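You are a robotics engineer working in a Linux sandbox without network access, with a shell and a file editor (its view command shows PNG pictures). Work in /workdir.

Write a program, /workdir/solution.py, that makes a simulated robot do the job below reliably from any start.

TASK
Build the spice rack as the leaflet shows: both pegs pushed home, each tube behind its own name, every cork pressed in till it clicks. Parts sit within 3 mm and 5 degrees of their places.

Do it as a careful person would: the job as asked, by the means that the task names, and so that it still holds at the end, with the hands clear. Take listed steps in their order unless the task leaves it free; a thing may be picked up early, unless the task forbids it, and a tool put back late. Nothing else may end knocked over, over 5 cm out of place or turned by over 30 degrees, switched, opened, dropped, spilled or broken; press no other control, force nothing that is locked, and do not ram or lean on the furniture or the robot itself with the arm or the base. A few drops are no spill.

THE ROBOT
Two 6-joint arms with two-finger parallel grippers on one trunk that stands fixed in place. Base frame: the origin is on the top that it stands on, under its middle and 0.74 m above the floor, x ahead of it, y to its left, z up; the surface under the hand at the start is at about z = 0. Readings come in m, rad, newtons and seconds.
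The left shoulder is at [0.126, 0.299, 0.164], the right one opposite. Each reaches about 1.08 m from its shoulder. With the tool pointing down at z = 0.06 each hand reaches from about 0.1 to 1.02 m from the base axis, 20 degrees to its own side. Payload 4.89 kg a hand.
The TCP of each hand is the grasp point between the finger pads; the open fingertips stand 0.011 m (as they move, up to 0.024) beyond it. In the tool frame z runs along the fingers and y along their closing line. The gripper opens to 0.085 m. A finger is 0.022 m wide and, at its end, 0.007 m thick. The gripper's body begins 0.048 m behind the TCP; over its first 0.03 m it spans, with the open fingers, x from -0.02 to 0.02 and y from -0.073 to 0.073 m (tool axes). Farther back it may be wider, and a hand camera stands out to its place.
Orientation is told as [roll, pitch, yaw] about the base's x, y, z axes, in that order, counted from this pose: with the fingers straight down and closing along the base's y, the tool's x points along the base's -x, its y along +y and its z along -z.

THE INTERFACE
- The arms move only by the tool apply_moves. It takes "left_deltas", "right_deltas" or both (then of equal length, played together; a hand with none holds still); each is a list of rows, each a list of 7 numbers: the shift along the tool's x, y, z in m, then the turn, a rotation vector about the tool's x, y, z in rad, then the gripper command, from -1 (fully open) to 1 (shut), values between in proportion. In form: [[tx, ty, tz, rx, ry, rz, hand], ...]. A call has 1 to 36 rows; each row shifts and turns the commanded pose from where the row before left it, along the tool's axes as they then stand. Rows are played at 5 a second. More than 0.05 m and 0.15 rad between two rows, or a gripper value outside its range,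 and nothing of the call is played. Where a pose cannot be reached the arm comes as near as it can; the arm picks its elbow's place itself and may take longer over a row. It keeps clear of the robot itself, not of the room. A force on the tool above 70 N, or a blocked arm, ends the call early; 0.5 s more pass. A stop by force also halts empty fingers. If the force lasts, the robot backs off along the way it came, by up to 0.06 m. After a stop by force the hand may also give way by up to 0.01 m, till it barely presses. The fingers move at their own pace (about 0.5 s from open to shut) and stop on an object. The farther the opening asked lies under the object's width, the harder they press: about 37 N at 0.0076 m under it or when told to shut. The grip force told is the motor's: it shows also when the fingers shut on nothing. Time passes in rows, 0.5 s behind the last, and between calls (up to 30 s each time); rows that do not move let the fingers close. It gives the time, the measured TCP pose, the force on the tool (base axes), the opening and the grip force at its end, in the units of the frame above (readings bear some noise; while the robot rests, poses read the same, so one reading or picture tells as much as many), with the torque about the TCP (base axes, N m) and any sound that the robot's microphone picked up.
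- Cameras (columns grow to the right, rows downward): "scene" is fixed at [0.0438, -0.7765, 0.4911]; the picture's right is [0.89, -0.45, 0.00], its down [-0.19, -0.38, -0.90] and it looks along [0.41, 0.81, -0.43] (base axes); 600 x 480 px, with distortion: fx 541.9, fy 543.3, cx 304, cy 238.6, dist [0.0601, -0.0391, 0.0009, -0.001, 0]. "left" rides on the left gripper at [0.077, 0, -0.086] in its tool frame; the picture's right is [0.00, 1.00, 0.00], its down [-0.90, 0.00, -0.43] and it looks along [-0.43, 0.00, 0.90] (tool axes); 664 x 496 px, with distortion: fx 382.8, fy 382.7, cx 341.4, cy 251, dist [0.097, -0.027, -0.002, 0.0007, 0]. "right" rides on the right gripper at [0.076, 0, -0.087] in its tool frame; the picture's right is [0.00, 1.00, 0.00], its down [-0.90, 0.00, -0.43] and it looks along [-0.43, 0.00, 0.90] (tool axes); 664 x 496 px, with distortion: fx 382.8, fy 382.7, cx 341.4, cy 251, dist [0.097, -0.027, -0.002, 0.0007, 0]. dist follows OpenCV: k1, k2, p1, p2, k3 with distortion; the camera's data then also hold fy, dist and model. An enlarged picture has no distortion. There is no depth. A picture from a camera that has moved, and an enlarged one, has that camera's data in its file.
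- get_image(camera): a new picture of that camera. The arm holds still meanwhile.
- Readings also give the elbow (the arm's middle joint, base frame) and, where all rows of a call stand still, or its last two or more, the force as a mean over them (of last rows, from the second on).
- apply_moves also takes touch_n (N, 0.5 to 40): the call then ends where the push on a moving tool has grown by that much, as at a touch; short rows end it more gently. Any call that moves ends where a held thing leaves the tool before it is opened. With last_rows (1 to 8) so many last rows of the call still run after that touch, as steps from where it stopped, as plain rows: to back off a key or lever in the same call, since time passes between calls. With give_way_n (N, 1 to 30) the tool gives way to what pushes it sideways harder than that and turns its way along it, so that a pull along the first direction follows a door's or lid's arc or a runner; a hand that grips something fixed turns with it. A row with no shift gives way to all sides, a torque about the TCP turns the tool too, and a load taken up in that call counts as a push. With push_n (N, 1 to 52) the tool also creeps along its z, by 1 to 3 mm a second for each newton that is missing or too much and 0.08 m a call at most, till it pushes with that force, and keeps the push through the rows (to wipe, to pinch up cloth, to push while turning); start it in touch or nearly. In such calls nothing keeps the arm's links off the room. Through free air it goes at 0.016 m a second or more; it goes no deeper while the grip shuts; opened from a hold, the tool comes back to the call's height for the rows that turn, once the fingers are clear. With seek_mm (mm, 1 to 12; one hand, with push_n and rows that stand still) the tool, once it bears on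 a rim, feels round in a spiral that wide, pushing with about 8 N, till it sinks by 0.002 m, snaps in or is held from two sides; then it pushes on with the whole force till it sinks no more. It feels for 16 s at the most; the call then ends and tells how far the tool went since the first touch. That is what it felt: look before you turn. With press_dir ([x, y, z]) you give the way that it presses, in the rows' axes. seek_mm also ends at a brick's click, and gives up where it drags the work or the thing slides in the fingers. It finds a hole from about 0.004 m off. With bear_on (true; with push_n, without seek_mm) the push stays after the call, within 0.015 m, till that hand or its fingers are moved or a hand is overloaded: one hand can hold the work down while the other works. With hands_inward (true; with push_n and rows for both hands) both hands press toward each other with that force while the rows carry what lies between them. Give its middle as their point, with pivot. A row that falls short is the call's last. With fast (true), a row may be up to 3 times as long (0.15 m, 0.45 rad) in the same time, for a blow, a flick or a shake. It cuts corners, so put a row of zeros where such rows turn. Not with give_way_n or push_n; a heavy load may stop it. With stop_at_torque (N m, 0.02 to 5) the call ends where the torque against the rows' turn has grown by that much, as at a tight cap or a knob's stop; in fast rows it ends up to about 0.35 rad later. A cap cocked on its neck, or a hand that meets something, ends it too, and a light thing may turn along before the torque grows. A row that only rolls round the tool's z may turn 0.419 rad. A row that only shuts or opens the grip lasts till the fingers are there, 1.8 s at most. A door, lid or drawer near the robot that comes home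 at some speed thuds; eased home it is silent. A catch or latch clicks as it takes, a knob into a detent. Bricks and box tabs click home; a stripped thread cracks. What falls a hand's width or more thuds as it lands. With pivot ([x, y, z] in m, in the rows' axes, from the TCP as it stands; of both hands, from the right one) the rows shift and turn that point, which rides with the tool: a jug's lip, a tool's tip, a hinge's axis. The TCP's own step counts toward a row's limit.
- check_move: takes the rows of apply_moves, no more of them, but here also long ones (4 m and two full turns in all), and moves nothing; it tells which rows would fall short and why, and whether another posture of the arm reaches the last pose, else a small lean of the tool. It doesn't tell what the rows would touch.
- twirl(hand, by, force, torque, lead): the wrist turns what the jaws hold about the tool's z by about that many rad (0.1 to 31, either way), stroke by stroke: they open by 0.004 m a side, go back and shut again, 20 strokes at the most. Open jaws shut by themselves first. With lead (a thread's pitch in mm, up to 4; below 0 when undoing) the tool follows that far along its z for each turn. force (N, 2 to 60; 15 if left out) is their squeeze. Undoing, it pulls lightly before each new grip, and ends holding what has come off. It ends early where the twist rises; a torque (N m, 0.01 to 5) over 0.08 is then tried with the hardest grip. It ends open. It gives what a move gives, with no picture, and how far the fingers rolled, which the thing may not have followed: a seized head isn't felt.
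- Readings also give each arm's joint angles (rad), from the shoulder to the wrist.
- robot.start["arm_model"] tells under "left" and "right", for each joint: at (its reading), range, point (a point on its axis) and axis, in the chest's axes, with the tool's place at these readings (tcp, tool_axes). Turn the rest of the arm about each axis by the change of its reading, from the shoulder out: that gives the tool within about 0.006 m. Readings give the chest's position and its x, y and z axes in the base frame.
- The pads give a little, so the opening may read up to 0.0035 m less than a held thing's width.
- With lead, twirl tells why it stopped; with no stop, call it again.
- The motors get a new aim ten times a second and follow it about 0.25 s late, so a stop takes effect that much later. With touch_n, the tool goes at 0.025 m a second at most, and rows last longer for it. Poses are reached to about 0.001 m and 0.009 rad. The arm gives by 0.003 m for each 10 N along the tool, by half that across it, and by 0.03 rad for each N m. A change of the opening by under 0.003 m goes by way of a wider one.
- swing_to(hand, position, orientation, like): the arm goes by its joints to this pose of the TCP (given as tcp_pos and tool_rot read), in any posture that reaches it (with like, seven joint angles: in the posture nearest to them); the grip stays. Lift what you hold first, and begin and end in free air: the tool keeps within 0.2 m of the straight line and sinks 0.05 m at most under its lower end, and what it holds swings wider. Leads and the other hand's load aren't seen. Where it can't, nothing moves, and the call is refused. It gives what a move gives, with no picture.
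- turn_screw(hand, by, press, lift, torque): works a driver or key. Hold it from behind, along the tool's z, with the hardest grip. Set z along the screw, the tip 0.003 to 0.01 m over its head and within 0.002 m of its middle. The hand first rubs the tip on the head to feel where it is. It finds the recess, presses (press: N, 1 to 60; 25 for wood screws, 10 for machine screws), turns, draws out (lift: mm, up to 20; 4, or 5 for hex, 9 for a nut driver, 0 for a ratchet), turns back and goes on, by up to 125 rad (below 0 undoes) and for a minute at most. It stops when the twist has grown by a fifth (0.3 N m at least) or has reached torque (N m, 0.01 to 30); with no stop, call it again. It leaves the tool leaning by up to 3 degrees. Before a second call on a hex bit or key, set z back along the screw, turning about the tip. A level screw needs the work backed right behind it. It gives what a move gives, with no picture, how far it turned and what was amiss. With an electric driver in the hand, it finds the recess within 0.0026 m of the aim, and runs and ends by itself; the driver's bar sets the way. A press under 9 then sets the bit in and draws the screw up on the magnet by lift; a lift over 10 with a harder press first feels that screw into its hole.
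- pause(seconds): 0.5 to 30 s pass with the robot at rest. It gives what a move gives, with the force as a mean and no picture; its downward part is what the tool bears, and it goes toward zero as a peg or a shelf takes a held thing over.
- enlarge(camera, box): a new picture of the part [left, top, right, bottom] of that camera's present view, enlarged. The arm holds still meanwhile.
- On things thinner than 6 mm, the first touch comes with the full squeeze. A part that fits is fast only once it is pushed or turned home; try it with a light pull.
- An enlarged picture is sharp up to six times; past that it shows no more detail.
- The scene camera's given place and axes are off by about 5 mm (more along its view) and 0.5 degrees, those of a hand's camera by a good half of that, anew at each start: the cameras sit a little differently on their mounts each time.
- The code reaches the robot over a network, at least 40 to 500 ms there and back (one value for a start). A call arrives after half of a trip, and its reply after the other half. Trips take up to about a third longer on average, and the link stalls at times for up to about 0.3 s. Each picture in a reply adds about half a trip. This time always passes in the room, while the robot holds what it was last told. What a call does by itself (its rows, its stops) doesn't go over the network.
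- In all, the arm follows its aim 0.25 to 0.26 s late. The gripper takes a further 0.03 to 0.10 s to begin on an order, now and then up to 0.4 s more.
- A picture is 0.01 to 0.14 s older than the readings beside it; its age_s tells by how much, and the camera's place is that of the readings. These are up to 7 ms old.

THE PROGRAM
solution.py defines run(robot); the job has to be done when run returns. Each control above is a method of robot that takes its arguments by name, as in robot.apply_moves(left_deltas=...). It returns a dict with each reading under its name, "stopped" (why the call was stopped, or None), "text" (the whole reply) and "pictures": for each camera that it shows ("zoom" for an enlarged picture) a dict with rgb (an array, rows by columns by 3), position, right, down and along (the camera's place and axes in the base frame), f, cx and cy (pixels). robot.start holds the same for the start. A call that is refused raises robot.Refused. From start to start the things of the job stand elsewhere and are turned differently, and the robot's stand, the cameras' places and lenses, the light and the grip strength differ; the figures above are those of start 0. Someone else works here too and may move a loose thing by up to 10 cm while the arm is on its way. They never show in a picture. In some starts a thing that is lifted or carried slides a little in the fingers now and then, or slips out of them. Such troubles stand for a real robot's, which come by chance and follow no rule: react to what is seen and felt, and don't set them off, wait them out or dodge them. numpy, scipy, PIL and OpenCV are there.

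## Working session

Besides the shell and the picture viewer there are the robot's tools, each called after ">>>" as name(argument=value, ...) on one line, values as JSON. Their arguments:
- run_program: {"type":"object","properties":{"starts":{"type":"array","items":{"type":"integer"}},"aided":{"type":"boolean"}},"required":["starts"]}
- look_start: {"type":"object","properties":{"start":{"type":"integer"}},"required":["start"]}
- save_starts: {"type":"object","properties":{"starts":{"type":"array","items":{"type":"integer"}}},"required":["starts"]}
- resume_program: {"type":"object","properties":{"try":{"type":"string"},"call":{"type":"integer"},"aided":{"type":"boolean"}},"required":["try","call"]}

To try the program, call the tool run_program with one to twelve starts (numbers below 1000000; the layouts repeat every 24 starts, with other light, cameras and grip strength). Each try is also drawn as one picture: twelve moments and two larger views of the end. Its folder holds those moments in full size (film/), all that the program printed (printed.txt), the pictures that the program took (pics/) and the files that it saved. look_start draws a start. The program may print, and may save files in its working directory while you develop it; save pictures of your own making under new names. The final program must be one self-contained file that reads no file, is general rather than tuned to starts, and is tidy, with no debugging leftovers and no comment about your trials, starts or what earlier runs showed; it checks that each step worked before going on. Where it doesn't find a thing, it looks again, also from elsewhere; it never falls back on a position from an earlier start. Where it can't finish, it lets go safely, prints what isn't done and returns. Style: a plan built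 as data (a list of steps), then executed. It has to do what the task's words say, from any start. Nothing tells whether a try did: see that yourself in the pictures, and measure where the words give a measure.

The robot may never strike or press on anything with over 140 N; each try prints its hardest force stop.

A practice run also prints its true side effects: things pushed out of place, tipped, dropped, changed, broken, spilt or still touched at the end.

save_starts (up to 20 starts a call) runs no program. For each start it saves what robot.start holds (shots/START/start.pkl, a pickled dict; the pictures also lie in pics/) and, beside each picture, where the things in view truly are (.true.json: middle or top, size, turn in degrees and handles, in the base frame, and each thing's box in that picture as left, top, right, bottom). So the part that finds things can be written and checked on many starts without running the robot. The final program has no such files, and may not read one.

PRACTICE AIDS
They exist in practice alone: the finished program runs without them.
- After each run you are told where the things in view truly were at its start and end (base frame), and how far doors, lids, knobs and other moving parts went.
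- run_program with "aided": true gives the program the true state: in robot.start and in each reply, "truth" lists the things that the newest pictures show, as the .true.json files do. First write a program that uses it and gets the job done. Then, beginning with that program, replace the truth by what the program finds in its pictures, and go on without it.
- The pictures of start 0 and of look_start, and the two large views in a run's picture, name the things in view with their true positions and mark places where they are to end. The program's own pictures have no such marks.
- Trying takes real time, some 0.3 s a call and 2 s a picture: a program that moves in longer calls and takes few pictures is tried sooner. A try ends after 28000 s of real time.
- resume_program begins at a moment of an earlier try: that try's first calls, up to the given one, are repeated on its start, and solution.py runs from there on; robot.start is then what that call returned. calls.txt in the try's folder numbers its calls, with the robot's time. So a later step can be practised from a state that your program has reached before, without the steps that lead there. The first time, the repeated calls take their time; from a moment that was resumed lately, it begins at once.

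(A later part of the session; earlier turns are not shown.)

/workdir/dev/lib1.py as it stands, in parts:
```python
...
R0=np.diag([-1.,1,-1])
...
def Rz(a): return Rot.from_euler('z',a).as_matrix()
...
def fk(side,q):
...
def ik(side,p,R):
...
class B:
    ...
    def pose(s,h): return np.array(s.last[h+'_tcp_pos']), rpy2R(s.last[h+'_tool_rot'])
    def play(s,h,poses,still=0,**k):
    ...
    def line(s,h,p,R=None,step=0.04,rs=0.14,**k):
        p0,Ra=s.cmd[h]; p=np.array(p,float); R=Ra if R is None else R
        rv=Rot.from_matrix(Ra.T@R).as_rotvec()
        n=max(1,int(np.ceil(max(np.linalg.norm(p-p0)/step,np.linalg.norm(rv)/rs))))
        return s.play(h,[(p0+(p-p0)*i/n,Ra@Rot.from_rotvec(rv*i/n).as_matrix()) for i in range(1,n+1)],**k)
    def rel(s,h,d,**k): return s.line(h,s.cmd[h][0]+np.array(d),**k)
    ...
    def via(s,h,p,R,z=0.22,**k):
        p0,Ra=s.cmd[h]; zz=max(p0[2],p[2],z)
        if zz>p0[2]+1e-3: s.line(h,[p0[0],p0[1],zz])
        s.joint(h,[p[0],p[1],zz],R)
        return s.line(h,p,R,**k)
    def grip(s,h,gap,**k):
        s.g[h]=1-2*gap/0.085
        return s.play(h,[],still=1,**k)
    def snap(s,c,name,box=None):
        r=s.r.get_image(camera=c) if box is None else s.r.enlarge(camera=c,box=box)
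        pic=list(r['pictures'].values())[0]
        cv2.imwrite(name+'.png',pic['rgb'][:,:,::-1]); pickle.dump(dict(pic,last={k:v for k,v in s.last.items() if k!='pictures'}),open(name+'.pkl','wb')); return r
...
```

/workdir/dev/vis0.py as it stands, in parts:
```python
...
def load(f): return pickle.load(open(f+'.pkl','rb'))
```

```bash
cd /workdir/runs/009_start0; python3 - <<'E'
exec(open('/workdir/dev/lib1.py').read())
np.set_printoptions(suppress=True,precision=1,linewidth=170,formatter={'float':lambda x:f'{x:5.1f}'})
log=pickle.load(open('log.pkl','rb'))
p0,Ra=log[0][1]; q0=ik('right',p0,Ra)
for tag,(pc,Rc),(pm,Rm),q,t in log:
    P,Rq=fk('right',q)
    print(tag,'c',(pc-p0)*1e3,Rot.from_matrix(Rc@Ra.T).as_rotvec()*1e3,'m',(pm-p0)*1e3,Rot.from_matrix(Rm@Ra.T).as_rotvec()*1e3,'rq',Rot.from_matrix(Rq@Ra.T).as_rotvec()*1e3,'dq',(q-ik('right',pc,Rc))*1e3)
E
```

```text
s c [  0.0   0.0   0.0] [  0.0   0.0   0.0] m [ -0.4  -1.2  -1.4] [  4.1  -1.8   0.0] rq [  4.0  -1.8   2.0] dq [ -1.8  -3.1   6.8   7.8  -1.8  -3.8]
0 c [  0.3   0.0   0.0] [  0.0   0.0   0.0] m [ -0.4  -1.5  -0.2] [  4.8  -2.5   2.0] rq [  4.7  -2.6   2.0] dq [ -1.3  -6.4   7.3   5.8  -1.8  -3.3]
0 c [  0.6   0.0   0.0] [  0.0   0.0   0.0] m [  0.1  -0.3  -0.3] [  4.1  -1.8   0.0] rq [  4.0  -1.8   0.0] dq [ -0.9  -3.8   5.7   5.8  -1.8  -0.9]
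0 c [  0.9   0.0   0.0] [  0.0   0.0   0.0] m [  1.4  -0.1  -0.6] [  4.1  -1.8   0.0] rq [  5.3  -3.3   2.0] dq [ -0.5  -2.2   4.1   7.8  -1.8  -2.5]
0 c [  1.2   0.0   0.0] [  0.0   0.0   0.0] m [  0.7   0.0  -1.1] [  5.4  -3.3   0.0] rq [  4.7  -2.6   2.0] dq [ -0.1  -2.6   6.5   8.9  -1.8  -2.1]
0 c [  1.5   0.0   0.0] [  0.0   0.0   0.0] m [  0.9  -0.2  -0.3] [  4.8  -2.5   2.0] rq [  4.0  -1.8   2.0] dq [  0.3  -3.0   4.9   5.9  -1.8  -1.7]
0 c [  1.8   0.0   0.0] [  0.0   0.0   0.0] m [  1.7  -0.4  -0.4] [  4.1  -1.8   0.0] rq [  4.0  -1.8   1.0] dq [ -1.3  -3.4   5.3   5.9  -1.8  -2.3]
0 c [  2.1   0.0   0.0] [  0.0   0.0   0.0] m [  1.7  -0.4  -0.4] [  4.8  -2.5   2.0] rq [  4.0  -1.8   1.0] dq [ -0.9  -3.8   5.7   5.9  -1.8  -1.9]
0 c [  2.4   0.0   0.0] [  0.0   0.0   0.0] m [  1.7  -0.5   0.9] [  4.1  -1.8   0.0] rq [  4.7  -2.6   1.0] dq [ -0.4  -6.2   5.1   3.9  -1.8  -1.4]
0 c [  2.7   0.0   0.0] [  0.0   0.0   0.0] m [  2.4  -0.3   0.7] [  4.1  -1.8   0.0] rq [  4.7  -2.6   0.0] dq [ -1.0  -4.6   3.5   4.0  -1.8  -1.0]
0 c [  3.0   0.0   0.0] [  0.0   0.0   0.0] m [  2.3  -0.3   0.7] [  4.1  -1.8   0.0] rq [  4.7  -2.6   1.0] dq [  0.4  -5.0   4.0   4.0  -1.8  -0.6]
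0 c [  3.3   0.0   0.0] [  0.0   0.0   0.0] m [  2.5   0.0  -0.3] [  4.8  -2.5   0.0] rq [  3.3  -1.1   1.0] dq [  0.8  -3.4   6.4   6.0  -1.8  -0.2]
0 c [  3.6   0.0   0.0] [  0.0   0.0   0.0] m [  3.6  -0.5  -0.3] [  4.8  -2.5   0.0] rq [  3.3  -1.1   0.0] dq [ -1.8  -3.8   6.8   6.0  -1.8  -1.8]
0 c [  3.3   0.0   0.0] [  0.0   0.0   0.0] m [  3.3  -0.6   0.8] [  4.1  -1.8   1.0] rq [  3.3  -1.1   2.0] dq [ -0.2  -3.4   4.4   4.0  -1.8  -2.2]
0 c [  3.0   0.0   0.0] [  0.0   0.0   0.0] m [  2.5  -0.1   0.6] [  4.8  -2.5   1.0] rq [  3.3  -1.1   1.0] dq [  0.4  -3.0   4.0   4.0  -1.8  -0.6]
0 c [  2.7   0.0   0.0] [  0.0   0.0   0.0] m [  2.5  -0.1   0.6] [  4.1  -1.8   0.0] rq [  3.3  -1.1   1.0] dq [ -0.0  -2.6   3.5   4.0  -1.8  -1.0]
0 c [  2.4   0.0   0.0] [  0.0   0.0   0.0] m [  2.4   0.0  -0.2] [  4.8  -2.5   0.0] rq [  3.3  -1.1   1.0] dq [ -0.4  -2.2   5.1   5.9  -1.8  -1.4]
0 c [  2.1   0.0   0.0] [  0.0   0.0   0.0] m [  2.4   0.0  -0.2] [  4.8  -2.5   2.0] rq [  3.3  -1.1   1.0] dq [ -0.9  -1.8   4.7   5.9  -1.8  -1.9]
0 c [  1.8   0.0   0.0] [  0.0   0.0   0.0] m [  1.7   0.4  -0.4] [  4.8  -2.5   2.0] rq [  4.7  -2.6   2.0] dq [  0.7  -1.4   4.3   7.9  -1.8  -1.3]
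0 c [  1.5   0.0   0.0] [  0.0   0.0   0.0] m [  2.0   0.3  -0.4] [  4.8  -2.5   0.0] rq [  4.7  -2.6   0.0] dq [ -1.7  -1.0   3.9   7.9  -1.8  -1.7]
0 c [  1.2   0.0   0.0] [  0.0   0.0   0.0] m [  2.0   0.3  -0.4] [  4.8  -2.5   1.0] rq [  4.7  -2.6   0.0] dq [ -2.1  -0.6   3.5   7.9  -1.8  -2.1]
0 c [  0.9   0.0   0.0] [  0.0   0.0   0.0] m [  0.9   1.0  -0.6] [  4.8  -2.5   0.0] rq [  4.7  -2.5   2.0] dq [  1.5  -0.2   3.1   7.8  -1.8  -0.5]
0 c [  0.6   0.0   0.0] [  0.0   0.0   0.0] m [  0.3  -0.3  -0.5] [  4.8  -2.5   1.0] rq [  4.0  -1.8   2.0] dq [ -0.9  -1.8   5.7   7.8  -1.8  -2.9]
0 c [  0.3   0.0   0.0] [  0.0   0.0   0.0] m [ -0.3   0.2  -0.5] [  4.7  -2.5  -1.0] rq [  4.0  -1.8   0.0] dq [  0.7  -1.4   5.3   7.8  -1.8   0.7]
0 c [  0.0   0.0   0.0] [  0.0   0.0   0.0] m [ -0.3   0.1  -0.5] [  4.7  -2.5  -1.0] rq [  5.3  -3.3   0.0] dq [  0.2  -3.1   4.8   7.8  -1.8   0.2]
1 c [  0.0   0.3   0.0] [  0.0   0.0   0.0] m [ -0.3   0.1  -0.5] [  4.7  -2.5  -1.0] rq [  5.3  -3.3   0.0] dq [ -0.2  -3.7   5.5   7.8  -1.8  -0.2]
1 c [  0.0   0.6   0.0] [  0.0   0.0   0.0] m [ -0.3   0.1  -0.5] [  4.7  -2.5  -1.0] rq [  5.3  -3.3   0.0] dq [ -0.7  -4.3   6.1   7.9  -1.8  -0.7]
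1 c [  0.0   0.9   0.0] [  0.0   0.0   0.0] m [ -0.3   0.1  -0.5] [  4.7  -2.5  -1.0] rq [  5.3  -3.3   0.0] dq [ -1.1  -4.9   6.8   7.9  -1.8  -1.1]
1 c [  0.0   1.2   0.0] [  0.0   0.0   0.0] m [  0.1   1.2  -0.4] [  4.1  -1.8  -1.0] rq [  4.7  -2.5   2.0] dq [  0.4  -1.5   4.4   7.9  -1.8  -1.6]
1 c [  0.0   1.5   0.0] [  0.0   0.0   0.0] m [  0.1   1.2  -0.4] [  4.7  -2.5  -1.0] rq [  4.7  -2.5   2.0] dq [ -0.1  -2.1   5.0   7.9  -1.8  -2.1]
1 c [  0.0   1.8   0.0] [  0.0   0.0   0.0] m [  0.1   1.2  -0.4] [  4.7  -2.5  -1.0] rq [  4.7  -2.5   2.0] dq [ -0.5  -2.7   5.7   8.0  -1.8  -2.5]
1 c [  0.0   2.1   0.0] [  0.0   0.0   0.0] m [  0.5   2.1  -0.5] [  4.1  -1.8  -1.0] rq [  4.7  -2.5   0.0] dq [ -1.0  -1.3   4.3   8.0  -1.8  -1.0]
1 c [  0.0   2.4   0.0] [  0.0   0.0   0.0] m [  0.5   2.0  -0.4] [  4.7  -2.5  -1.0] rq [  4.7  -2.5   0.0] dq [ -1.5  -1.9   4.9   8.0  -1.8  -1.5]
1 c [  0.0   2.7   0.0] [  0.0   0.0   0.0] m [  0.5   2.0  -0.4] [  4.7  -2.5  -1.0] rq [  4.7  -2.5   0.0] dq [ -1.9  -2.5   5.6   8.1  -1.8  -1.9]
1 c [  0.0   3.0   0.0] [  0.0   0.0   0.0] m [ -0.6   2.5  -0.5] [  4.7  -2.5  -1.0] rq [  4.7  -2.5   0.0] dq [ -1.4  -3.1   6.2   8.1  -1.8  -1.4]
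1 c [  0.0   3.3   0.0] [  0.0   0.0   0.0] m [ -0.2   3.5  -0.5] [  4.1  -1.8  -1.0] rq [  4.0  -1.8   2.0] dq [  0.2  -0.7   2.9   6.1  -1.8  -1.8]
1 c [  0.0   3.6   0.0] [  0.0   0.0   0.0] m [ -0.2   3.5  -0.5] [  4.7  -2.5  -1.0] rq [  5.3  -3.3   2.0] dq [ -0.3  -3.3   5.5   8.2  -1.8  -2.3]
1 c [  0.0   3.3   0.0] [  0.0   0.0   0.0] m [ -0.2   3.5  -0.5] [  4.7  -2.5  -1.0] rq [  4.0  -1.8   2.0] dq [  0.2  -0.7   4.9   8.1  -1.8  -1.8]
1 c [  0.0   3.0   0.0] [  0.0   0.0   0.0] m [ -0.2   3.5  -0.5] [  4.7  -2.5  -1.0] rq [  4.0  -1.8   2.0] dq [  0.6  -0.1   4.2   8.1  -1.8  -1.4]
1 c [  0.0   2.7   0.0] [  0.0   0.0   0.0] m [  0.9   3.0  -0.6] [  4.8  -2.5   2.0] rq [  5.3  -3.3   0.0] dq [ -1.9   0.5   1.6   8.1  -1.8  -1.9]
1 c [  0.0   2.4   0.0] [  0.0   0.0   0.0] m [  0.4   2.1   0.4] [  4.8  -2.5   2.0] rq [  3.3  -1.0   0.0] dq [ -1.5  -1.9   2.9   4.0  -1.8  -1.5]
1 c [  0.0   2.1   0.0] [  0.0   0.0   0.0] m [  0.5   2.1   0.3] [  4.1  -1.8   0.0] rq [  3.3  -1.0   0.0] dq [ -1.0  -1.3   2.3   4.0  -1.8  -1.0]
1 c [  0.0   1.8   0.0] [  0.0   0.0   0.0] m [  0.5   2.1   0.4] [  4.8  -2.5   0.0] rq [  3.3  -1.0   0.0] dq [ -0.5  -0.7   1.7   4.0  -1.8  -0.5]
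1 c [  0.0   1.5   0.0] [  0.0   0.0   0.0] m [  0.1   1.4  -0.6] [  4.8  -2.5   2.0] rq [  4.7  -2.5   2.0] dq [ -0.1  -2.1   5.0   7.9  -1.8  -2.1]
1 c [  0.0   1.2   0.0] [  0.0   0.0   0.0] m [  0.0   1.6  -0.5] [  3.5  -1.0   2.0] rq [  4.7  -2.5   2.0] dq [  0.4  -1.5   2.4   5.9  -1.8  -1.6]
1 c [  0.0   0.9   0.0] [  0.0   0.0   0.0] m [  0.0   1.6  -0.5] [  4.8  -2.5   2.0] rq [  3.3  -1.0   2.0] dq [  0.9  -0.9   3.8   5.9  -1.8  -1.1]
1 c [  0.0   0.6   0.0] [  0.0   0.0   0.0] m [ -0.4   0.8  -0.2] [  4.8  -2.5   2.0] rq [  5.3  -3.3   0.0] dq [ -0.7  -2.3   4.1   7.9  -1.8  -0.7]
1 c [  0.0   0.3   0.0] [  0.0   0.0   0.0] m [ -0.4   0.8  -0.3] [  4.8  -2.5   0.0] rq [  4.0  -1.8   2.0] dq [  1.8  -1.7   3.5   5.8  -1.8  -0.2]
1 c [  0.0   0.0   0.0] [  0.0   0.0   0.0] m [ -0.2  -0.1  -0.4] [  4.8  -2.5   2.0] rq [  5.3  -3.3   0.0] dq [ -1.8  -3.1   4.8   7.8  -1.8  -1.8]
2 c [  0.0   0.0   0.3] [  0.0   0.0   0.0] m [ -0.2  -0.1  -0.5] [  4.8  -2.5   2.0] rq [  5.3  -3.3   2.0] dq [  0.2  -2.8   5.4   8.6  -1.8  -1.8]
2 c [  0.0   0.0   0.6] [  0.0   0.0   0.0] m [ -0.1  -0.3   0.5] [  4.1  -1.8   0.0] rq [  4.0  -1.8   2.0] dq [  0.2  -2.5   3.9   5.4  -1.8  -1.8]
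2 c [  0.0   0.0   0.9] [  0.0   0.0   0.0] m [ -0.1  -0.3   0.5] [  4.1  -1.8   0.0] rq [  4.0  -1.8   2.0] dq [  0.2  -2.2   4.4   6.2  -1.8  -1.8]
2 c [  0.0   0.0   1.2] [  0.0   0.0   0.0] m [  0.3   0.7   0.3] [  4.1  -1.8   0.0] rq [  4.7  -2.5   0.0] dq [  0.2   0.1   2.0   7.0  -1.8   0.2]
2 c [  0.0   0.0   1.5] [  0.0   0.0   0.0] m [  0.4   0.7   0.3] [  4.8  -2.5   0.0] rq [  4.7  -2.5   0.0] dq [  0.2   0.3   2.5   7.8  -1.8   0.2]
2 c [  0.0   0.0   1.8] [  0.0   0.0   0.0] m [  0.2  -0.1   1.6] [  4.8  -2.5   1.0] rq [  4.7  -2.5   2.0] dq [  0.2  -2.4   5.0   7.7  -1.8  -1.8]
2 c [  0.0   0.0   2.1] [  0.0   0.0   0.0] m [  0.2  -0.0   1.6] [  4.1  -1.8   0.0] rq [  4.7  -2.5   2.0] dq [  0.2  -2.1   5.6   8.5  -1.8  -1.8]
2 c [  0.0   0.0   2.4] [  0.0   0.0   0.0] m [ -0.1  -0.2   2.2] [  4.1  -1.8   0.0] rq [  3.3  -1.0   2.0] dq [  0.2  -1.8   4.1   5.3  -1.8  -1.8]
2 c [  0.0   0.0   2.7] [  0.0   0.0   0.0] m [  0.0  -0.1   2.1] [  3.3  -2.4   2.0] rq [  3.3  -1.0   2.0] dq [  0.2  -1.6   4.7   6.1  -1.8  -1.8]
2 c [  0.0   0.0   3.0] [  0.0   0.0   0.0] m [  0.0  -0.1   2.2] [  4.1  -1.8   0.0] rq [  3.3  -1.0   2.0] dq [  0.2  -1.3   5.2   6.9  -1.8  -1.8]
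2 c [  0.0   0.0   3.3] [  0.0   0.0   0.0] m [  0.0  -0.1   3.5] [  3.5  -1.0   2.0] rq [  4.7  -2.5   2.0] dq [  0.2  -3.0   3.7   5.7  -1.8  -1.8]
2 c [  0.0   0.0   3.6] [  0.0   0.0   0.0] m [  0.0  -0.1   3.5] [  4.1  -1.8   0.0] rq [  4.7  -2.5   2.0] dq [  0.2  -2.7   4.3   6.5  -1.8  -1.8]
2 c [  0.0   0.0   3.3] [  0.0   0.0   0.0] m [  0.0  -0.1   3.5] [  4.1  -1.8   0.0] rq [  4.7  -2.5   2.0] dq [  0.2  -3.0   3.7   5.7  -1.8  -1.8]
2 c [  0.0   0.0   3.0] [  0.0   0.0   0.0] m [  0.7  -0.4   3.5] [  3.5  -1.0   2.0] rq [  4.7  -2.6   0.0] dq [ -3.8  -3.3   3.2   4.9  -1.8  -3.8]
2 c [  0.0   0.0   2.7] [  0.0   0.0   0.0] m [  0.6  -0.4   3.5] [  3.5  -1.0   2.0] rq [  4.7  -2.6   2.0] dq [ -1.8  -3.6   2.7   4.1  -1.8  -3.8]
2 c [  0.0   0.0   2.4] [  0.0   0.0   0.0] m [  0.7  -0.5   1.9] [  4.8  -2.5   0.0] rq [  4.7  -2.6   2.0] dq [ -1.8  -1.8   4.1   7.3  -1.8  -3.8]
2 c [  0.0   0.0   2.1] [  0.0   0.0   0.0] m [  0.7  -0.5   1.9] [  3.5  -1.0   1.0] rq [  4.7  -2.6   2.0] dq [ -1.8  -2.1   3.6   6.5  -1.8  -3.8]
2 c [  0.0   0.0   1.8] [  0.0   0.0   0.0] m [  0.7  -0.5   1.9] [  3.5  -1.0   0.0] rq [  4.7  -2.6   2.0] dq [ -1.8  -2.4   3.0   5.7  -1.8  -3.8]
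2 c [  0.0   0.0   1.5] [  0.0   0.0   0.0] m [  0.4   0.4   1.8] [  3.5  -1.0   0.0] rq [  3.8  -4.6   2.0] dq [  0.2  -1.7   0.5   4.8   0.2  -1.8]
2 c [  0.0   0.0   1.2] [  0.0   0.0   0.0] m [  0.6   0.4   0.5] [  5.4  -3.3   2.0] rq [  3.3  -1.0   2.0] dq [  0.2   0.1   4.0   7.0  -1.8  -1.8]
2 c [  0.0   0.0   0.9] [  0.0   0.0   0.0] m [  0.6   0.4   0.5] [  5.4  -3.3   2.0] rq [  3.3  -1.0   2.0] dq [  0.2  -0.2   3.4   6.2  -1.8  -1.8]
2 c [  0.0   0.0   0.6] [  0.0   0.0   0.0] m [  0.6   0.4   0.5] [  4.8  -2.5   0.0] rq [  3.3  -1.0   2.0] dq [  0.2  -0.5   2.9   5.4  -1.8  -1.8]
2 c [  0.0   0.0   0.3] [  0.0   0.0   0.0] m [ -0.5   0.9  -0.3] [  4.8  -2.5   0.0] rq [  4.0  -1.8   2.0] dq [  2.2  -0.8   3.4   6.6  -1.8   0.2]
2 c [  0.0   0.0   0.0] [  0.0   0.0   0.0] m [ -0.5   0.8  -0.3] [  4.8  -2.5   0.0] rq [  4.0  -1.8   2.0] dq [  2.2  -1.1   2.8   5.8  -1.8   0.2]
5 c [  0.0   0.0   0.0] [  0.0   0.0   2.0] m [ -0.5   0.8  -0.3] [  4.8  -2.5   0.0] rq [  4.0  -1.8   2.0] dq [  2.2  -1.1   2.8   5.8  -1.8   2.2]
5 c [  0.0   0.0   0.0] [  0.0   0.0   4.0] m [ -0.5   0.8  -0.3] [  4.8  -2.5   0.0] rq [  4.0  -1.8   2.0] dq [  2.2  -1.1   2.8   5.8  -1.8   4.2]
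5 c [  0.0   0.0   0.0] [  0.0   0.0   6.0] m [ -0.5   0.8  -0.3] [  4.8  -2.5   0.0] rq [  4.0  -1.8   2.0] dq [  2.2  -1.1   2.8   5.8  -1.8   6.2]
5 c [  0.0   0.0   0.0] [  0.0   0.0   8.0] m [ -0.1  -0.1   0.0] [  4.8  -2.5  11.0] rq [  5.3  -3.3  11.0] dq [  0.2  -3.1   4.8   7.8  -1.8  -2.8]
5 c [  0.0   0.0   0.0] [  0.0   0.0  10.0] m [ -0.1  -0.1  -0.1] [  4.8  -2.5  11.0] rq [  5.3  -3.3  11.0] dq [  0.2  -3.1   4.8   7.8  -1.8  -0.8]
5 c [  0.0   0.0   0.0] [  0.0   0.0  12.0] m [ -0.1  -0.1  -0.1] [  4.8  -2.5  11.0] rq [  5.3  -3.3  11.0] dq [  0.2  -3.1   4.8   7.8  -1.8   1.2]
5 c [  0.0   0.0   0.0] [  0.0   0.0  14.0] m [ -0.1  -0.1  -0.1] [  4.8  -2.5  11.0] rq [  5.3  -3.3  11.0] dq [  0.2  -3.1   4.8   7.8  -1.8   3.2]
5 c [  0.0   0.0   0.0] [  0.0   0.0  16.0] m [ -0.1  -0.1  -0.1] [  4.8  -2.5  11.0] rq [  5.3  -3.3  11.0] dq [  0.2  -3.1   4.8   7.8  -1.8   5.2]
5 c [  0.0   0.0   0.0] [  0.0   0.0  18.0] m [ -0.1  -0.1  -0.1] [  4.8  -2.5  18.0] rq [  5.3  -3.3  19.0] dq [  0.2  -3.1   4.8   7.8  -1.8  -0.8]
5 c [  0.0   0.0   0.0] [  0.0   0.0  20.0] m [ -0.1  -0.1  -0.1] [  4.8  -2.5  19.0] rq [  5.3  -3.3  19.0] dq [  0.2  -3.1   4.8   7.8  -1.8   1.2]
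5 c [  0.0   0.0   0.0] [  0.0   0.0  18.0] m [ -0.1  -0.1  -0.1] [  4.8  -2.5  19.0] rq [  5.3  -3.3  19.0] dq [  0.2  -3.1   4.8   7.8  -1.8  -0.8]
5 c [  0.0   0.0   0.0] [  0.0   0.0  16.0] m [ -0.2   0.2  -1.4] [  4.8  -2.5  19.0] rq [  3.3  -1.1  19.0] dq [  0.2  -1.1   6.8   8.8  -1.8  -2.8]
5 c [  0.0   0.0   0.0] [  0.0   0.0  14.0] m [ -0.2   0.2  -1.4] [  4.8  -2.5  19.0] rq [  3.3  -1.1  19.0] dq [  0.2  -1.1   6.8   8.8  -1.8  -4.8]
5 c [  0.0   0.0   0.0] [  0.0   0.0  12.0] m [ -0.2   0.2  -1.5] [  4.8  -2.5  10.0] rq [  3.3  -1.1  11.0] dq [  0.2  -1.1   6.8   8.8  -1.8   1.2]
5 c [  0.0   0.0   0.0] [  0.0   0.0  10.0] m [ -0.3   0.0  -0.4] [  4.8  -2.5  10.0] rq [  5.3  -3.3  11.0] dq [  0.2  -3.1   4.8   7.8  -1.8  -0.8]
5 c [  0.0   0.0   0.0] [  0.0   0.0   8.0] m [ -0.3   0.0  -0.5] [  4.8  -2.5  10.0] rq [  5.3  -3.3  11.0] dq [  0.2  -3.1   4.8   7.8  -1.8  -2.8]
5 c [  0.0   0.0   0.0] [  0.0   0.0   6.0] m [ -0.3   0.0  -0.5] [  4.8  -2.5  10.0] rq [  5.3  -3.3  11.0] dq [  0.2  -3.1   4.8   7.8  -1.8  -4.8]
5 c [  0.0   0.0   0.0] [  0.0   0.0   4.0] m [ -0.3   0.0  -0.5] [  4.6  -3.9   0.0] rq [  5.3  -3.3   2.0] dq [  0.2  -3.1   4.8   7.8  -1.8   2.2]
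5 c [  0.0   0.0   0.0] [  0.0   0.0   2.0] m [ -0.3   0.0  -0.5] [  4.8  -2.5   1.0] rq [  5.3  -3.3   2.0] dq [  0.2  -3.1   4.8   7.8  -1.8   0.2]
5 c [  0.0   0.0   0.0] [  0.0   0.0  -0.0] m [  0.8  -0.4  -0.7] [  4.8  -2.5   1.0] rq [  5.3  -3.3   2.0] dq [ -1.8  -3.1   4.8   7.8  -1.8  -3.8]
3 c [  0.0   0.0   0.0] [  2.0  -0.0   0.0] m [  0.8  -0.4  -0.7] [  4.8  -2.5   1.0] rq [  5.3  -3.3   2.0] dq [ -1.0  -2.2   3.6   6.1  -0.3  -3.0]
3 c [  0.0   0.0   0.0] [  4.0  -0.0   0.0] m [ -0.2   0.3  -0.5] [  4.8  -2.5   1.0] rq [  5.3  -3.3   2.0] dq [  1.8  -1.3   2.3   4.3   1.2  -0.3]
3 c [  0.0   0.0   0.0] [  6.0  -0.0   0.0] m [ -0.2   0.3  -0.5] [  4.8  -2.5   1.0] rq [  5.3  -3.3   2.0] dq [  2.5  -0.5   1.1   2.6   2.7   0.5]
3 c [  0.0   0.0   0.0] [  8.0  -0.0   0.0] m [ -0.2   0.3  -0.5] [  4.8  -2.5   1.0] rq [  5.3  -3.3   2.0] dq [  3.3   0.4  -0.2   0.9   4.2   1.2]
3 c [  0.0   0.0   0.0] [ 10.0  -0.0   0.0] m [ -0.2   0.3  -0.5] [  4.8  -2.5   1.0] rq [  5.3  -3.3   2.0] dq [  4.0   1.2  -1.5  -0.9   5.7   2.0]
3 c [  0.0   0.0   0.0] [ 12.0  -0.0   0.0] m [ -0.3   0.1   0.5] [ 11.4   0.5   2.0] rq [ 11.9  -0.2   1.0] dq [  0.8  -1.0  -0.7  -1.6   0.2  -0.3]
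3 c [  0.0   0.0   0.0] [ 14.0  -0.0   0.0] m [ -0.3   0.1   0.4] [ 11.4   0.5   2.0] rq [ 11.9  -0.2   1.0] dq [  1.5  -0.1  -2.0  -3.3   1.7   0.5]
3 c [  0.0   0.0   0.0] [ 16.0  -0.0   0.0] m [ -0.3   0.1   0.4] [ 11.4   0.5   2.0] rq [ 11.9  -0.2   1.0] dq [  2.3   0.7  -3.2  -5.1   3.2   1.2]
3 c [  0.0   0.0   0.0] [ 18.0  -0.0   0.0] m [ -0.4  -0.3  -0.8] [ 18.2  -3.0   2.1] rq [ 18.1  -2.7   2.1] dq [  2.1  -0.4   4.5   6.2   1.7  -0.0]
3 c [  0.0   0.0   0.0] [ 20.0  -0.0   0.0] m [ -0.3  -0.2  -0.5] [ 19.5  -4.5   2.1] rq [ 19.4  -4.2   2.1] dq [  2.8  -1.6   3.2   4.5   3.2   0.7]
3 c [  0.0   0.0   0.0] [ 18.0  -0.0   0.0] m [ -0.3  -0.2  -0.5] [ 19.5  -4.5   2.1] rq [ 19.4  -4.2   2.1] dq [  2.1  -2.4   4.5   6.2   1.7  -0.0]
3 c [  0.0   0.0   0.0] [ 16.0  -0.0   0.0] m [ -0.3  -0.2  -0.5] [ 19.5  -4.5   2.1] rq [ 19.4  -4.2   2.1] dq [  1.3  -3.3   5.8   7.9   0.2  -0.8]
3 c [  0.0   0.0   0.0] [ 14.0  -0.0   0.0] m [  0.8   0.1  -0.7] [ 11.9  -1.7   2.0] rq [ 11.9  -0.2   2.0] dq [  0.5   1.9   0.0   0.7   1.7  -1.5]
3 c [  0.0   0.0   0.0] [ 12.0  -0.0   0.0] m [  0.7  -0.0  -0.8] [ 10.6  -0.2   2.0] rq [ 10.6   1.3   2.0] dq [ -0.2   1.0   1.3   0.4   0.2  -2.3]
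3 c [  0.0   0.0   0.0] [ 10.0  -0.0   0.0] m [  0.7  -0.0  -0.8] [ 10.6  -0.2   2.0] rq [ 10.6   1.3   2.0] dq [ -1.0   0.2   2.5   2.1  -1.3  -3.0]
3 c [  0.0   0.0   0.0] [  8.0  -0.0   0.0] m [ -0.2  -0.0  -0.9] [ 10.6  -0.2   2.0] rq [ 10.6   1.3   1.0] dq [ -0.7  -0.6   3.8   3.9  -2.8  -1.8]
3 c [  0.0   0.0   0.0] [  6.0  -0.0   0.0] m [ -0.1  -0.0  -0.9] [ 10.6  -0.2   2.0] rq [ 10.6   1.3   1.0] dq [ -1.5  -1.5   5.1   5.6  -4.3  -2.5]
3 c [  0.0   0.0   0.0] [  4.0   0.0   0.0] m [ -0.3  -0.0  -0.9] [  3.8   3.2   2.0] rq [  2.3   4.7   2.0] dq [ -0.2   2.7  -0.7  -2.7  -1.8  -2.3]
3 c [  0.0   0.0   0.0] [  2.0   0.0   0.0] m [ -0.1  -0.0  -0.9] [  3.8   3.2   2.0] rq [  2.3   4.7   2.0] dq [ -1.0   1.8   0.6  -0.9  -3.3  -3.0]
3 c [  0.0   0.0   0.0] [ -0.0   0.0   0.0] m [ -0.1   0.1  -0.9] [ -0.4  -4.2   2.0] rq [ -1.1  -3.6  -0.0] dq [  2.2   0.9   2.8   5.8   3.2   2.2]
up c [  0.0   0.0  20.0] [ -0.0   0.0   0.0] m [ -0.9  -0.9  20.4] [  0.4  -3.6   2.0] rq [  0.3  -5.1   2.0] dq [  2.2  -4.7   4.3   3.6   3.2   0.2]
dn c [  0.0   0.0   0.0] [ -0.0   0.0   0.0] m [ -0.2  -0.9  -0.4] [ -0.2  -2.8   2.0] rq [  0.3  -5.1   2.0] dq [  0.2  -3.1   2.8   3.8   3.2  -1.8]
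p c [  0.0   0.0   0.0] [ -0.0   0.0   0.0] m [ -0.3  -1.0  -0.3] [ -0.4  -4.2   2.0] rq [ -1.1  -3.6   2.0] dq [  0.2  -3.1   4.8   3.8   3.2  -1.8]
up c [  0.0   0.0  20.0] [ -0.0   0.0   0.0] m [ -0.6  -1.2  19.4] [  0.4  -3.6   2.0] rq [  0.3  -5.1   2.0] dq [  0.2  -2.7   6.3   7.6   3.2  -1.8]
dn c [  0.0   0.0   0.0] [ -0.0   0.0   0.0] m [ -0.7  -1.9  -0.2] [ -1.0  -3.5   2.0] rq [ -1.7  -2.9   2.0] dq [  0.2  -4.1   6.8   3.8   3.2  -1.8]
p c [  0.0   0.0   0.0] [ -0.0   0.0   0.0] m [ -1.1  -1.8  -1.2] [ -0.4  -4.2   2.0] rq [ -0.4  -4.4   2.0] dq [  0.2  -4.1   8.8   7.8   3.2  -1.8]
up c [  0.0   0.0  20.0] [ -0.0   0.0   0.0] m [ -0.7  -0.8  19.3] [ -0.4  -4.2   2.0] rq [  0.3  -5.1   2.0] dq [  0.2  -4.7   6.3   5.6   3.2  -1.8]
dn c [  0.0   0.0   0.0] [ -0.0   0.0   0.0] m [ -0.3  -0.6   0.1] [ -1.0  -3.5   2.0] rq [ -0.4  -4.4  -0.0] dq [  0.2  -3.1   2.8   2.8   3.2   0.2]
p c [  0.0   0.0   0.0] [ -0.0   0.0   0.0] m [ -0.4  -0.7   0.3] [ -0.4  -4.2   2.0] rq [  0.3  -5.1  -0.0] dq [  0.2  -4.1   2.8   2.8   3.2   0.2]
up c [  0.0   0.0  20.0] [ -0.0   0.0   0.0] m [  0.6  -0.6  19.9] [  0.4  -3.6   2.0] rq [ -0.4  -4.4   2.0] dq [  0.2  -2.7   3.3   3.6   3.2  -1.8]
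dn c [  0.0   0.0   0.0] [ -0.0   0.0   0.0] m [ -0.2  -1.1   0.2] [ -1.0  -3.5   2.0] rq [ -0.4  -4.4   2.0] dq [  0.2  -3.1   2.8   2.8   3.2  -1.8]
p c [  0.0   0.0   0.0] [ -0.0   0.0   0.0] m [ -0.3  -1.2   0.3] [ -0.4  -4.2   2.0] rq [  0.3  -5.1   2.0] dq [  0.2  -4.1   2.8   2.8   3.2  -1.8]
up c [  0.0   0.0  20.0] [ -0.0   0.0   0.0] m [ -0.5  -1.4  20.1] [  0.4  -3.6   2.0] rq [  0.3  -5.1   2.0] dq [  0.2  -4.7   6.3   5.6   3.2  -1.8]
dn c [  0.0   0.0   0.0] [ -0.0   0.0   0.0] m [  0.1   1.1  -0.4] [ -0.4  -4.2   2.0] rq [ -0.4  -4.4   1.0] dq [  3.2   0.9  -0.2   3.8   3.2   2.2]
p c [  0.0   0.0   0.0] [ -0.0   0.0   0.0] m [  0.0   1.1  -0.4] [ -0.4  -4.2   2.0] rq [ -0.4  -4.4   1.0] dq [  3.2   0.9  -0.2   3.8   3.2   2.2]
up c [  0.0   0.0  20.0] [ -0.0   0.0   0.0] m [ -0.6   0.1  19.5] [  0.4  -3.6   2.0] rq [  0.3  -5.1   2.0] dq [  2.2  -0.7   4.3   7.6   3.2   0.2]
dn c [  0.0   0.0   0.0] [ -0.0   0.0   0.0] m [  0.7  -0.2  -0.8] [ -0.4  -4.2   2.0] rq [ -1.1  -3.6   2.0] dq [  0.2   0.9   2.8   5.8   3.2  -1.8]
p c [  0.0   0.0   0.0] [ -0.0   0.0   0.0] m [  0.6  -0.3  -0.8] [ -0.4  -4.2   2.0] rq [  0.3  -5.1   2.0] dq [  0.2  -1.1   2.8   5.8   3.2  -1.8]
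up c [  0.0   0.0  20.0] [ -0.0   0.0   0.0] m [  0.3  -0.6  19.5] [ -0.4  -4.2   2.0] rq [  0.3  -5.1   2.0] dq [  0.2  -2.7   4.3   5.6   3.2  -1.8]
dn c [  0.0   0.0   0.0] [ -0.0   0.0   0.0] m [ -0.6   0.3  -0.9] [ -0.4  -4.2   2.0] rq [  0.3  -5.1  -0.0] dq [  2.2  -1.1   2.8   5.8   3.2   2.2]
p c [  0.0   0.0   0.0] [ -0.0   0.0   0.0] m [ -0.6   0.2  -1.0] [ -0.4  -4.2   2.0] rq [ -1.1  -3.6   2.0] dq [  2.2  -1.1   4.8   5.8   3.2   0.2]
up c [  0.0   0.0  20.0] [ -0.0   0.0   0.0] m [  0.1  -0.9  18.8] [  0.4  -3.6   2.0] rq [  0.3  -5.1   2.0] dq [  0.2  -2.7   6.3   7.6   3.2  -1.8]
dn c [  0.0   0.0   0.0] [ -0.0   0.0   0.0] m [  0.5  -0.1  -0.4] [  0.4  -3.6   2.0] rq [ -0.4  -4.4   2.0] dq [  0.2  -1.1   1.8   3.8   3.2  -1.8]
p c [  0.0   0.0   0.0] [ -0.0   0.0   0.0] m [  0.4  -0.1  -0.4] [ -0.4  -4.2   2.0] rq [ -0.4  -4.4   2.0] dq [  0.2  -1.1   1.8   3.8   3.2  -1.8]
```

```bash
cd /workdir; cat >> dev/lib1.py <<'E'
def aim(b,h,p,R,tol=0.0005,n=4):
    p=np.array(p,float)
    for i in range(n):
        e=p-b.pose(h)[0]
        if np.linalg.norm(e)<tol: break
        v=b.v;b.v=False
        b.play(h,[(b.cmd[h][0]+0.7*e,b.cmd[h][1])]); b.v=v
    print('   aimed',np.round((b.pose(h)[0]-p)*1000,1),i)
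d=np.radians
def TR(y): return Rz(d(y))@R0
PC=np.array([.2903,.1015,0]); PR=Rz(d(-89.0))
def PL(x,y,z): return PC+PR@np.array([x,y,z])/1000
def side(b,name,P,w=50):
    pic=b.r.start['pictures']['scene']; dd=np.array(P)-pic['position']; z=dd@pic['along']
    u=pic['cx']+pic['f']*(dd@pic['right'])/z; v=pic['cy']+pic['f']*(dd@pic['down'])/z
    b.snap('scene',name,[u-w,v-w*.8,u+w,v+w*.8])
E
cat dev/lib1.py > solution.py; cat >> solution.py <<'E'
def run(robot):
    b=B(robot); h='right'
    b.via('left',[0.35,0.5,0.35],R0)
    for k,(x,y,yaw,mx) in enumerate(((.3178,-.2034,14.5,-158),(.305,-.389,61,158))):
        b.grip(h,0.04)
        R=TR(yaw)
        b.via(h,[x,y,0.135],R); aim(b,h,[x,y,0.135],R)
        b.line(h,[x,y,0.075]); aim(b,h,[x,y,0.075],R)
        zg=b.pose(h)[0][2]
        b.grip(h,0)
        b.rel(h,[0,0,0.16],still=3); b.snap(h,f'up{k}')
        R=TR(1); p=PL(mx,10.5,zg*1000+24+5)
        b.via(h,p,R); aim(b,h,p,R); b.snap(h,f'up{k}b'); side(b,f's{k}a',PL(mx,10,40))
        b.rel(h,[0,0,-0.021],step=0.002,touch_n=8)
        print('depth',(b.pose(h)[0][2]-zg)*1000)
        b.play(h,[],still=5,push_n=20)
        print('depth',(b.pose(h)[0][2]-zg)*1000)
        side(b,f's{k}b',PL(mx,10,40))
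        b.rel(h,[0,0,0.004],step=0.001,still=2)
        b.rel(h,[0,0,0.003],step=0.001,still=2)
        b.play(h,[],still=10,push_n=20)
        b.grip(h,0.04); b.rel(h,[0,0,0.1])
    b.grip(h,0.065)
    R=TR(-90.9); p=np.array([.3805,.0858,0.0235])
    b.via(h,p+[0,0,0.03],R); aim(b,h,p+[0,0,.03],R); b.line(h,p); aim(b,h,p,R); zg=b.pose(h)[0][2]
    b.grip(h,0); b.rel(h,[0,0,0.13],still=3); b.snap(h,'rail')
    R=TR(-89); p=PL(0,10.5,zg*1000+111+4)
    b.line(h,p+[0,0,0.015],R); b.line(h,p); aim(b,h,p,R); side(b,'s2a',PL(158,10,100))
    b.rel(h,[0,0,-0.042],step=0.002,touch_n=8); print('depth',(b.pose(h)[0][2]-zg)*1000)
    b.play(h,[],still=5,push_n=20); print('depth',(b.pose(h)[0][2]-zg)*1000)
    b.grip(h,0.06); b.rel(h,[0,0,0.1]); side(b,'s2b',PL(158,10,100))
    b.grip(h,0.035)
    a=d(-106.5); ax=np.array([-np.sin(a),np.cos(a),0]); p=np.array([.4589,-.0601,0.026])-ax*0.023
    R=TR(-106.5+90)
    b.via(h,p+[0,0,0.03],R); aim(b,h,p+[0,0,.03],R); b.line(h,p); aim(b,h,p,R); zg=b.pose(h)[0][2]
    b.grip(h,0); b.rel(h,[0,0,0.13],still=3); b.snap(h,'peg')
    R=TR(1); p=PL(158,10.5-12-55-4,zg*1000-8+94.5)
    b.via(h,p,R); aim(b,h,p,R); b.snap(h,'peg2'); side(b,'s3a',PL(158,-10,100))
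    for k in range(9):
        b.rel(h,PR@[0,0.004,0],step=0.002,still=2,touch_n=8)
    side(b,'s3b',PL(158,-10,100)); b.snap(h,'peg3')
E
```

```text
(no output)
```

>>> run_program(starts=[0], aided=true)

```text
start 0: the program ran to its end; ended at 175 s after 123 calls; force stops 0; side effects: rack peg1 is still touched; picture: runs/010_start0/film.png
truly, at the start (base frame, m): slate plinth middle [0.29, 0.102, 0.012], turned -89.0 degrees; oak upright middle [0.318, -0.203, 0.051], turned 105.0 degrees; walnut peg middle [0.472, 0.208, 0.008], turned 157.0 degrees; oak upright middle [0.305, -0.389, 0.051], turned -29.0 degrees; walnut peg middle [0.459, -0.06, 0.008], turned -107.0 degrees; oak rail middle [0.38, 0.086, 0.007], turned -91.0 degrees; red pepper tube middle [0.376, 0.415, 0.073], turned -84.0 degrees; oregano tube middle [0.431, 0.447, 0.073], turned -84.0 degrees; turmeric tube middle [0.371, 0.469, 0.073], turned -84.0 degrees; cajun tube middle [0.426, 0.501, 0.073], turned -84.0 degrees; garlic tube middle [0.365, 0.522, 0.073], turned -84.0 degrees; cayenne tube middle [0.381, 0.361, 0.073], turned -84.0 degrees; curry tube middle [0.436, 0.394, 0.073], turned -84.0 degrees; cork stopper middle [0.438, 0.11, 0.013], turned 73.0 degrees; cork stopper middle [0.531, -0.232, 0.013], turned 41.0 degrees; cork stopper middle [0.31, -0.273, 0.013], turned -142.0 degrees
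truly, at the end (base frame, m): slate plinth middle [0.291, 0.101, 0.012], turned -88.0 degrees; oak upright middle [0.301, 0.26, 0.062], turned 92.0 degrees; walnut peg middle [0.472, 0.208, 0.008], turned 157.0 degrees; oak upright middle [0.314, -0.056, 0.064], turned -88.0 degrees; walnut peg middle [0.278, -0.056, 0.1], turned -89.0 degrees; oak rail middle [0.311, 0.103, 0.086], turned -87.0 degrees; red pepper tube middle [0.376, 0.415, 0.073], turned -84.0 degrees; oregano tube middle [0.431, 0.447, 0.073], turned -84.0 degrees; turmeric tube middle [0.371, 0.469, 0.073], turned -84.0 degrees; cajun tube middle [0.426, 0.501, 0.073], turned -84.0 degrees; garlic tube middle [0.365, 0.522, 0.073], turned -84.0 degrees; cayenne tube middle [0.381, 0.361, 0.073], turned -84.0 degrees; curry tube middle [0.436, 0.394, 0.073], turned -84.0 degrees; cork stopper middle [0.438, 0.11, 0.013], turned 73.0 degrees; cork stopper middle [0.531, -0.232, 0.013], turned 41.0 degrees; cork stopper middle [0.31, -0.273, 0.013], turned -142.0 degrees
0.1  0.1 -7.6] [-3.  7.  6.] F [0.1, 0.1, -0.4] M [-0.02, 0.04, 0.02] gap 0.0162 36.4 t 161.3 None []
right [ 0.2405 -0.0574  0.1193] err [-0.6 -0.3 -6.8] [-3.  7.  6.] F [-0.6, -0.4, 0.6] M [0.03, -0.01, 0.0] gap 0.0162 37.1 t 162.9 None []
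right [ 0.2445 -0.0573  0.1193] err [-0.7  0.6 -6.9] [-3.  7.  6.] F [-1.2, 0.0, 1.2] M [0.02, 0.02, 0.0] gap 0.0162 36.3 t 164.6 None []
right [ 0.2485 -0.0573  0.1193] err [-1.   0.2 -6.5] [-3.  7.  6.] F [-2.3, 0.0, 1.0] M [0.01, 0.02, 0.02] gap 0.0162 37.0 t 166.2 None []
right [ 0.2525 -0.0572  0.1193] err [-1.6  0.1 -7.1] [-3. 11.  6.] F [-5.7, 0.0, 1.9] M [0.02, 0.07, 0.03] gap 0.0162 36.8 t 168.0 None []
right [ 0.2565 -0.0571  0.1193] err [-4.   0.5 -5.9] [-4. 14.  6.] F [-2.5, -0.6, 1.0] M [-0.05, 0.02, 0.0] gap 0.0162 37.0 t 169.5 stopped in row 3 (right hand): the force on the tool changed by as much as was asked; the commanded pose now lies on the row's line, as far along as the tool got ["stopped in row 3 (right hand): the force on the tool changed by as much as was asked; the commanded pose now lies on the row's line, as far along as the tool got"]
right [ 0.2565 -0.0565  0.1134] err [-2.8 -0.3  0.2] [ 1.  3. -0.] F [-2.8, 0.1, 0.8] M [-0.02, 0.07, 0.02] gap 0.0162 36.8 t 171.1 stopped in row 3 (right hand): the force on the tool changed by as much as was asked; the commanded pose now lies on the row's line, as far along as the tool got ["stopped in row 3 (right hand): the force on the tool changed by as much as was asked; the commanded pose now lies on the row's line, as far along as the tool got"]
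right [ 0.2577 -0.0567  0.1136] err [-3.   0.1  0.8] [-2.  6.  1.] F [-1.8, -0.1, 1.1] M [-0.02, 0.03, -0.01] gap 0.0162 36.9 t 172.6 stopped in row 3 (right hand): the force on the tool changed by as much as was asked; the commanded pose now lies on the row's line, as far along as the tool got ["stopped in row 3 (right hand): the force on the tool changed by as much as was asked; the commanded pose now lies on the row's line, as far along as the tool got"]
right [ 0.2587 -0.0565  0.1144] err [-2.5 -0.1  0.4] [-0.  7. -0.] F [-3.5, -0.2, 1.2] M [0.06, 0.07, 0.03] gap 0.0162 36.6 t 174.2 stopped in row 4 (right hand): the force on the tool changed by as much as was asked; the commanded pose now lies on the row's line, as far along as the tool got ["stopped in row 4 (right hand): the force on the tool changed by as much as was asked; the commanded pose now lies on the row's line, as far along as the tool got"]
```

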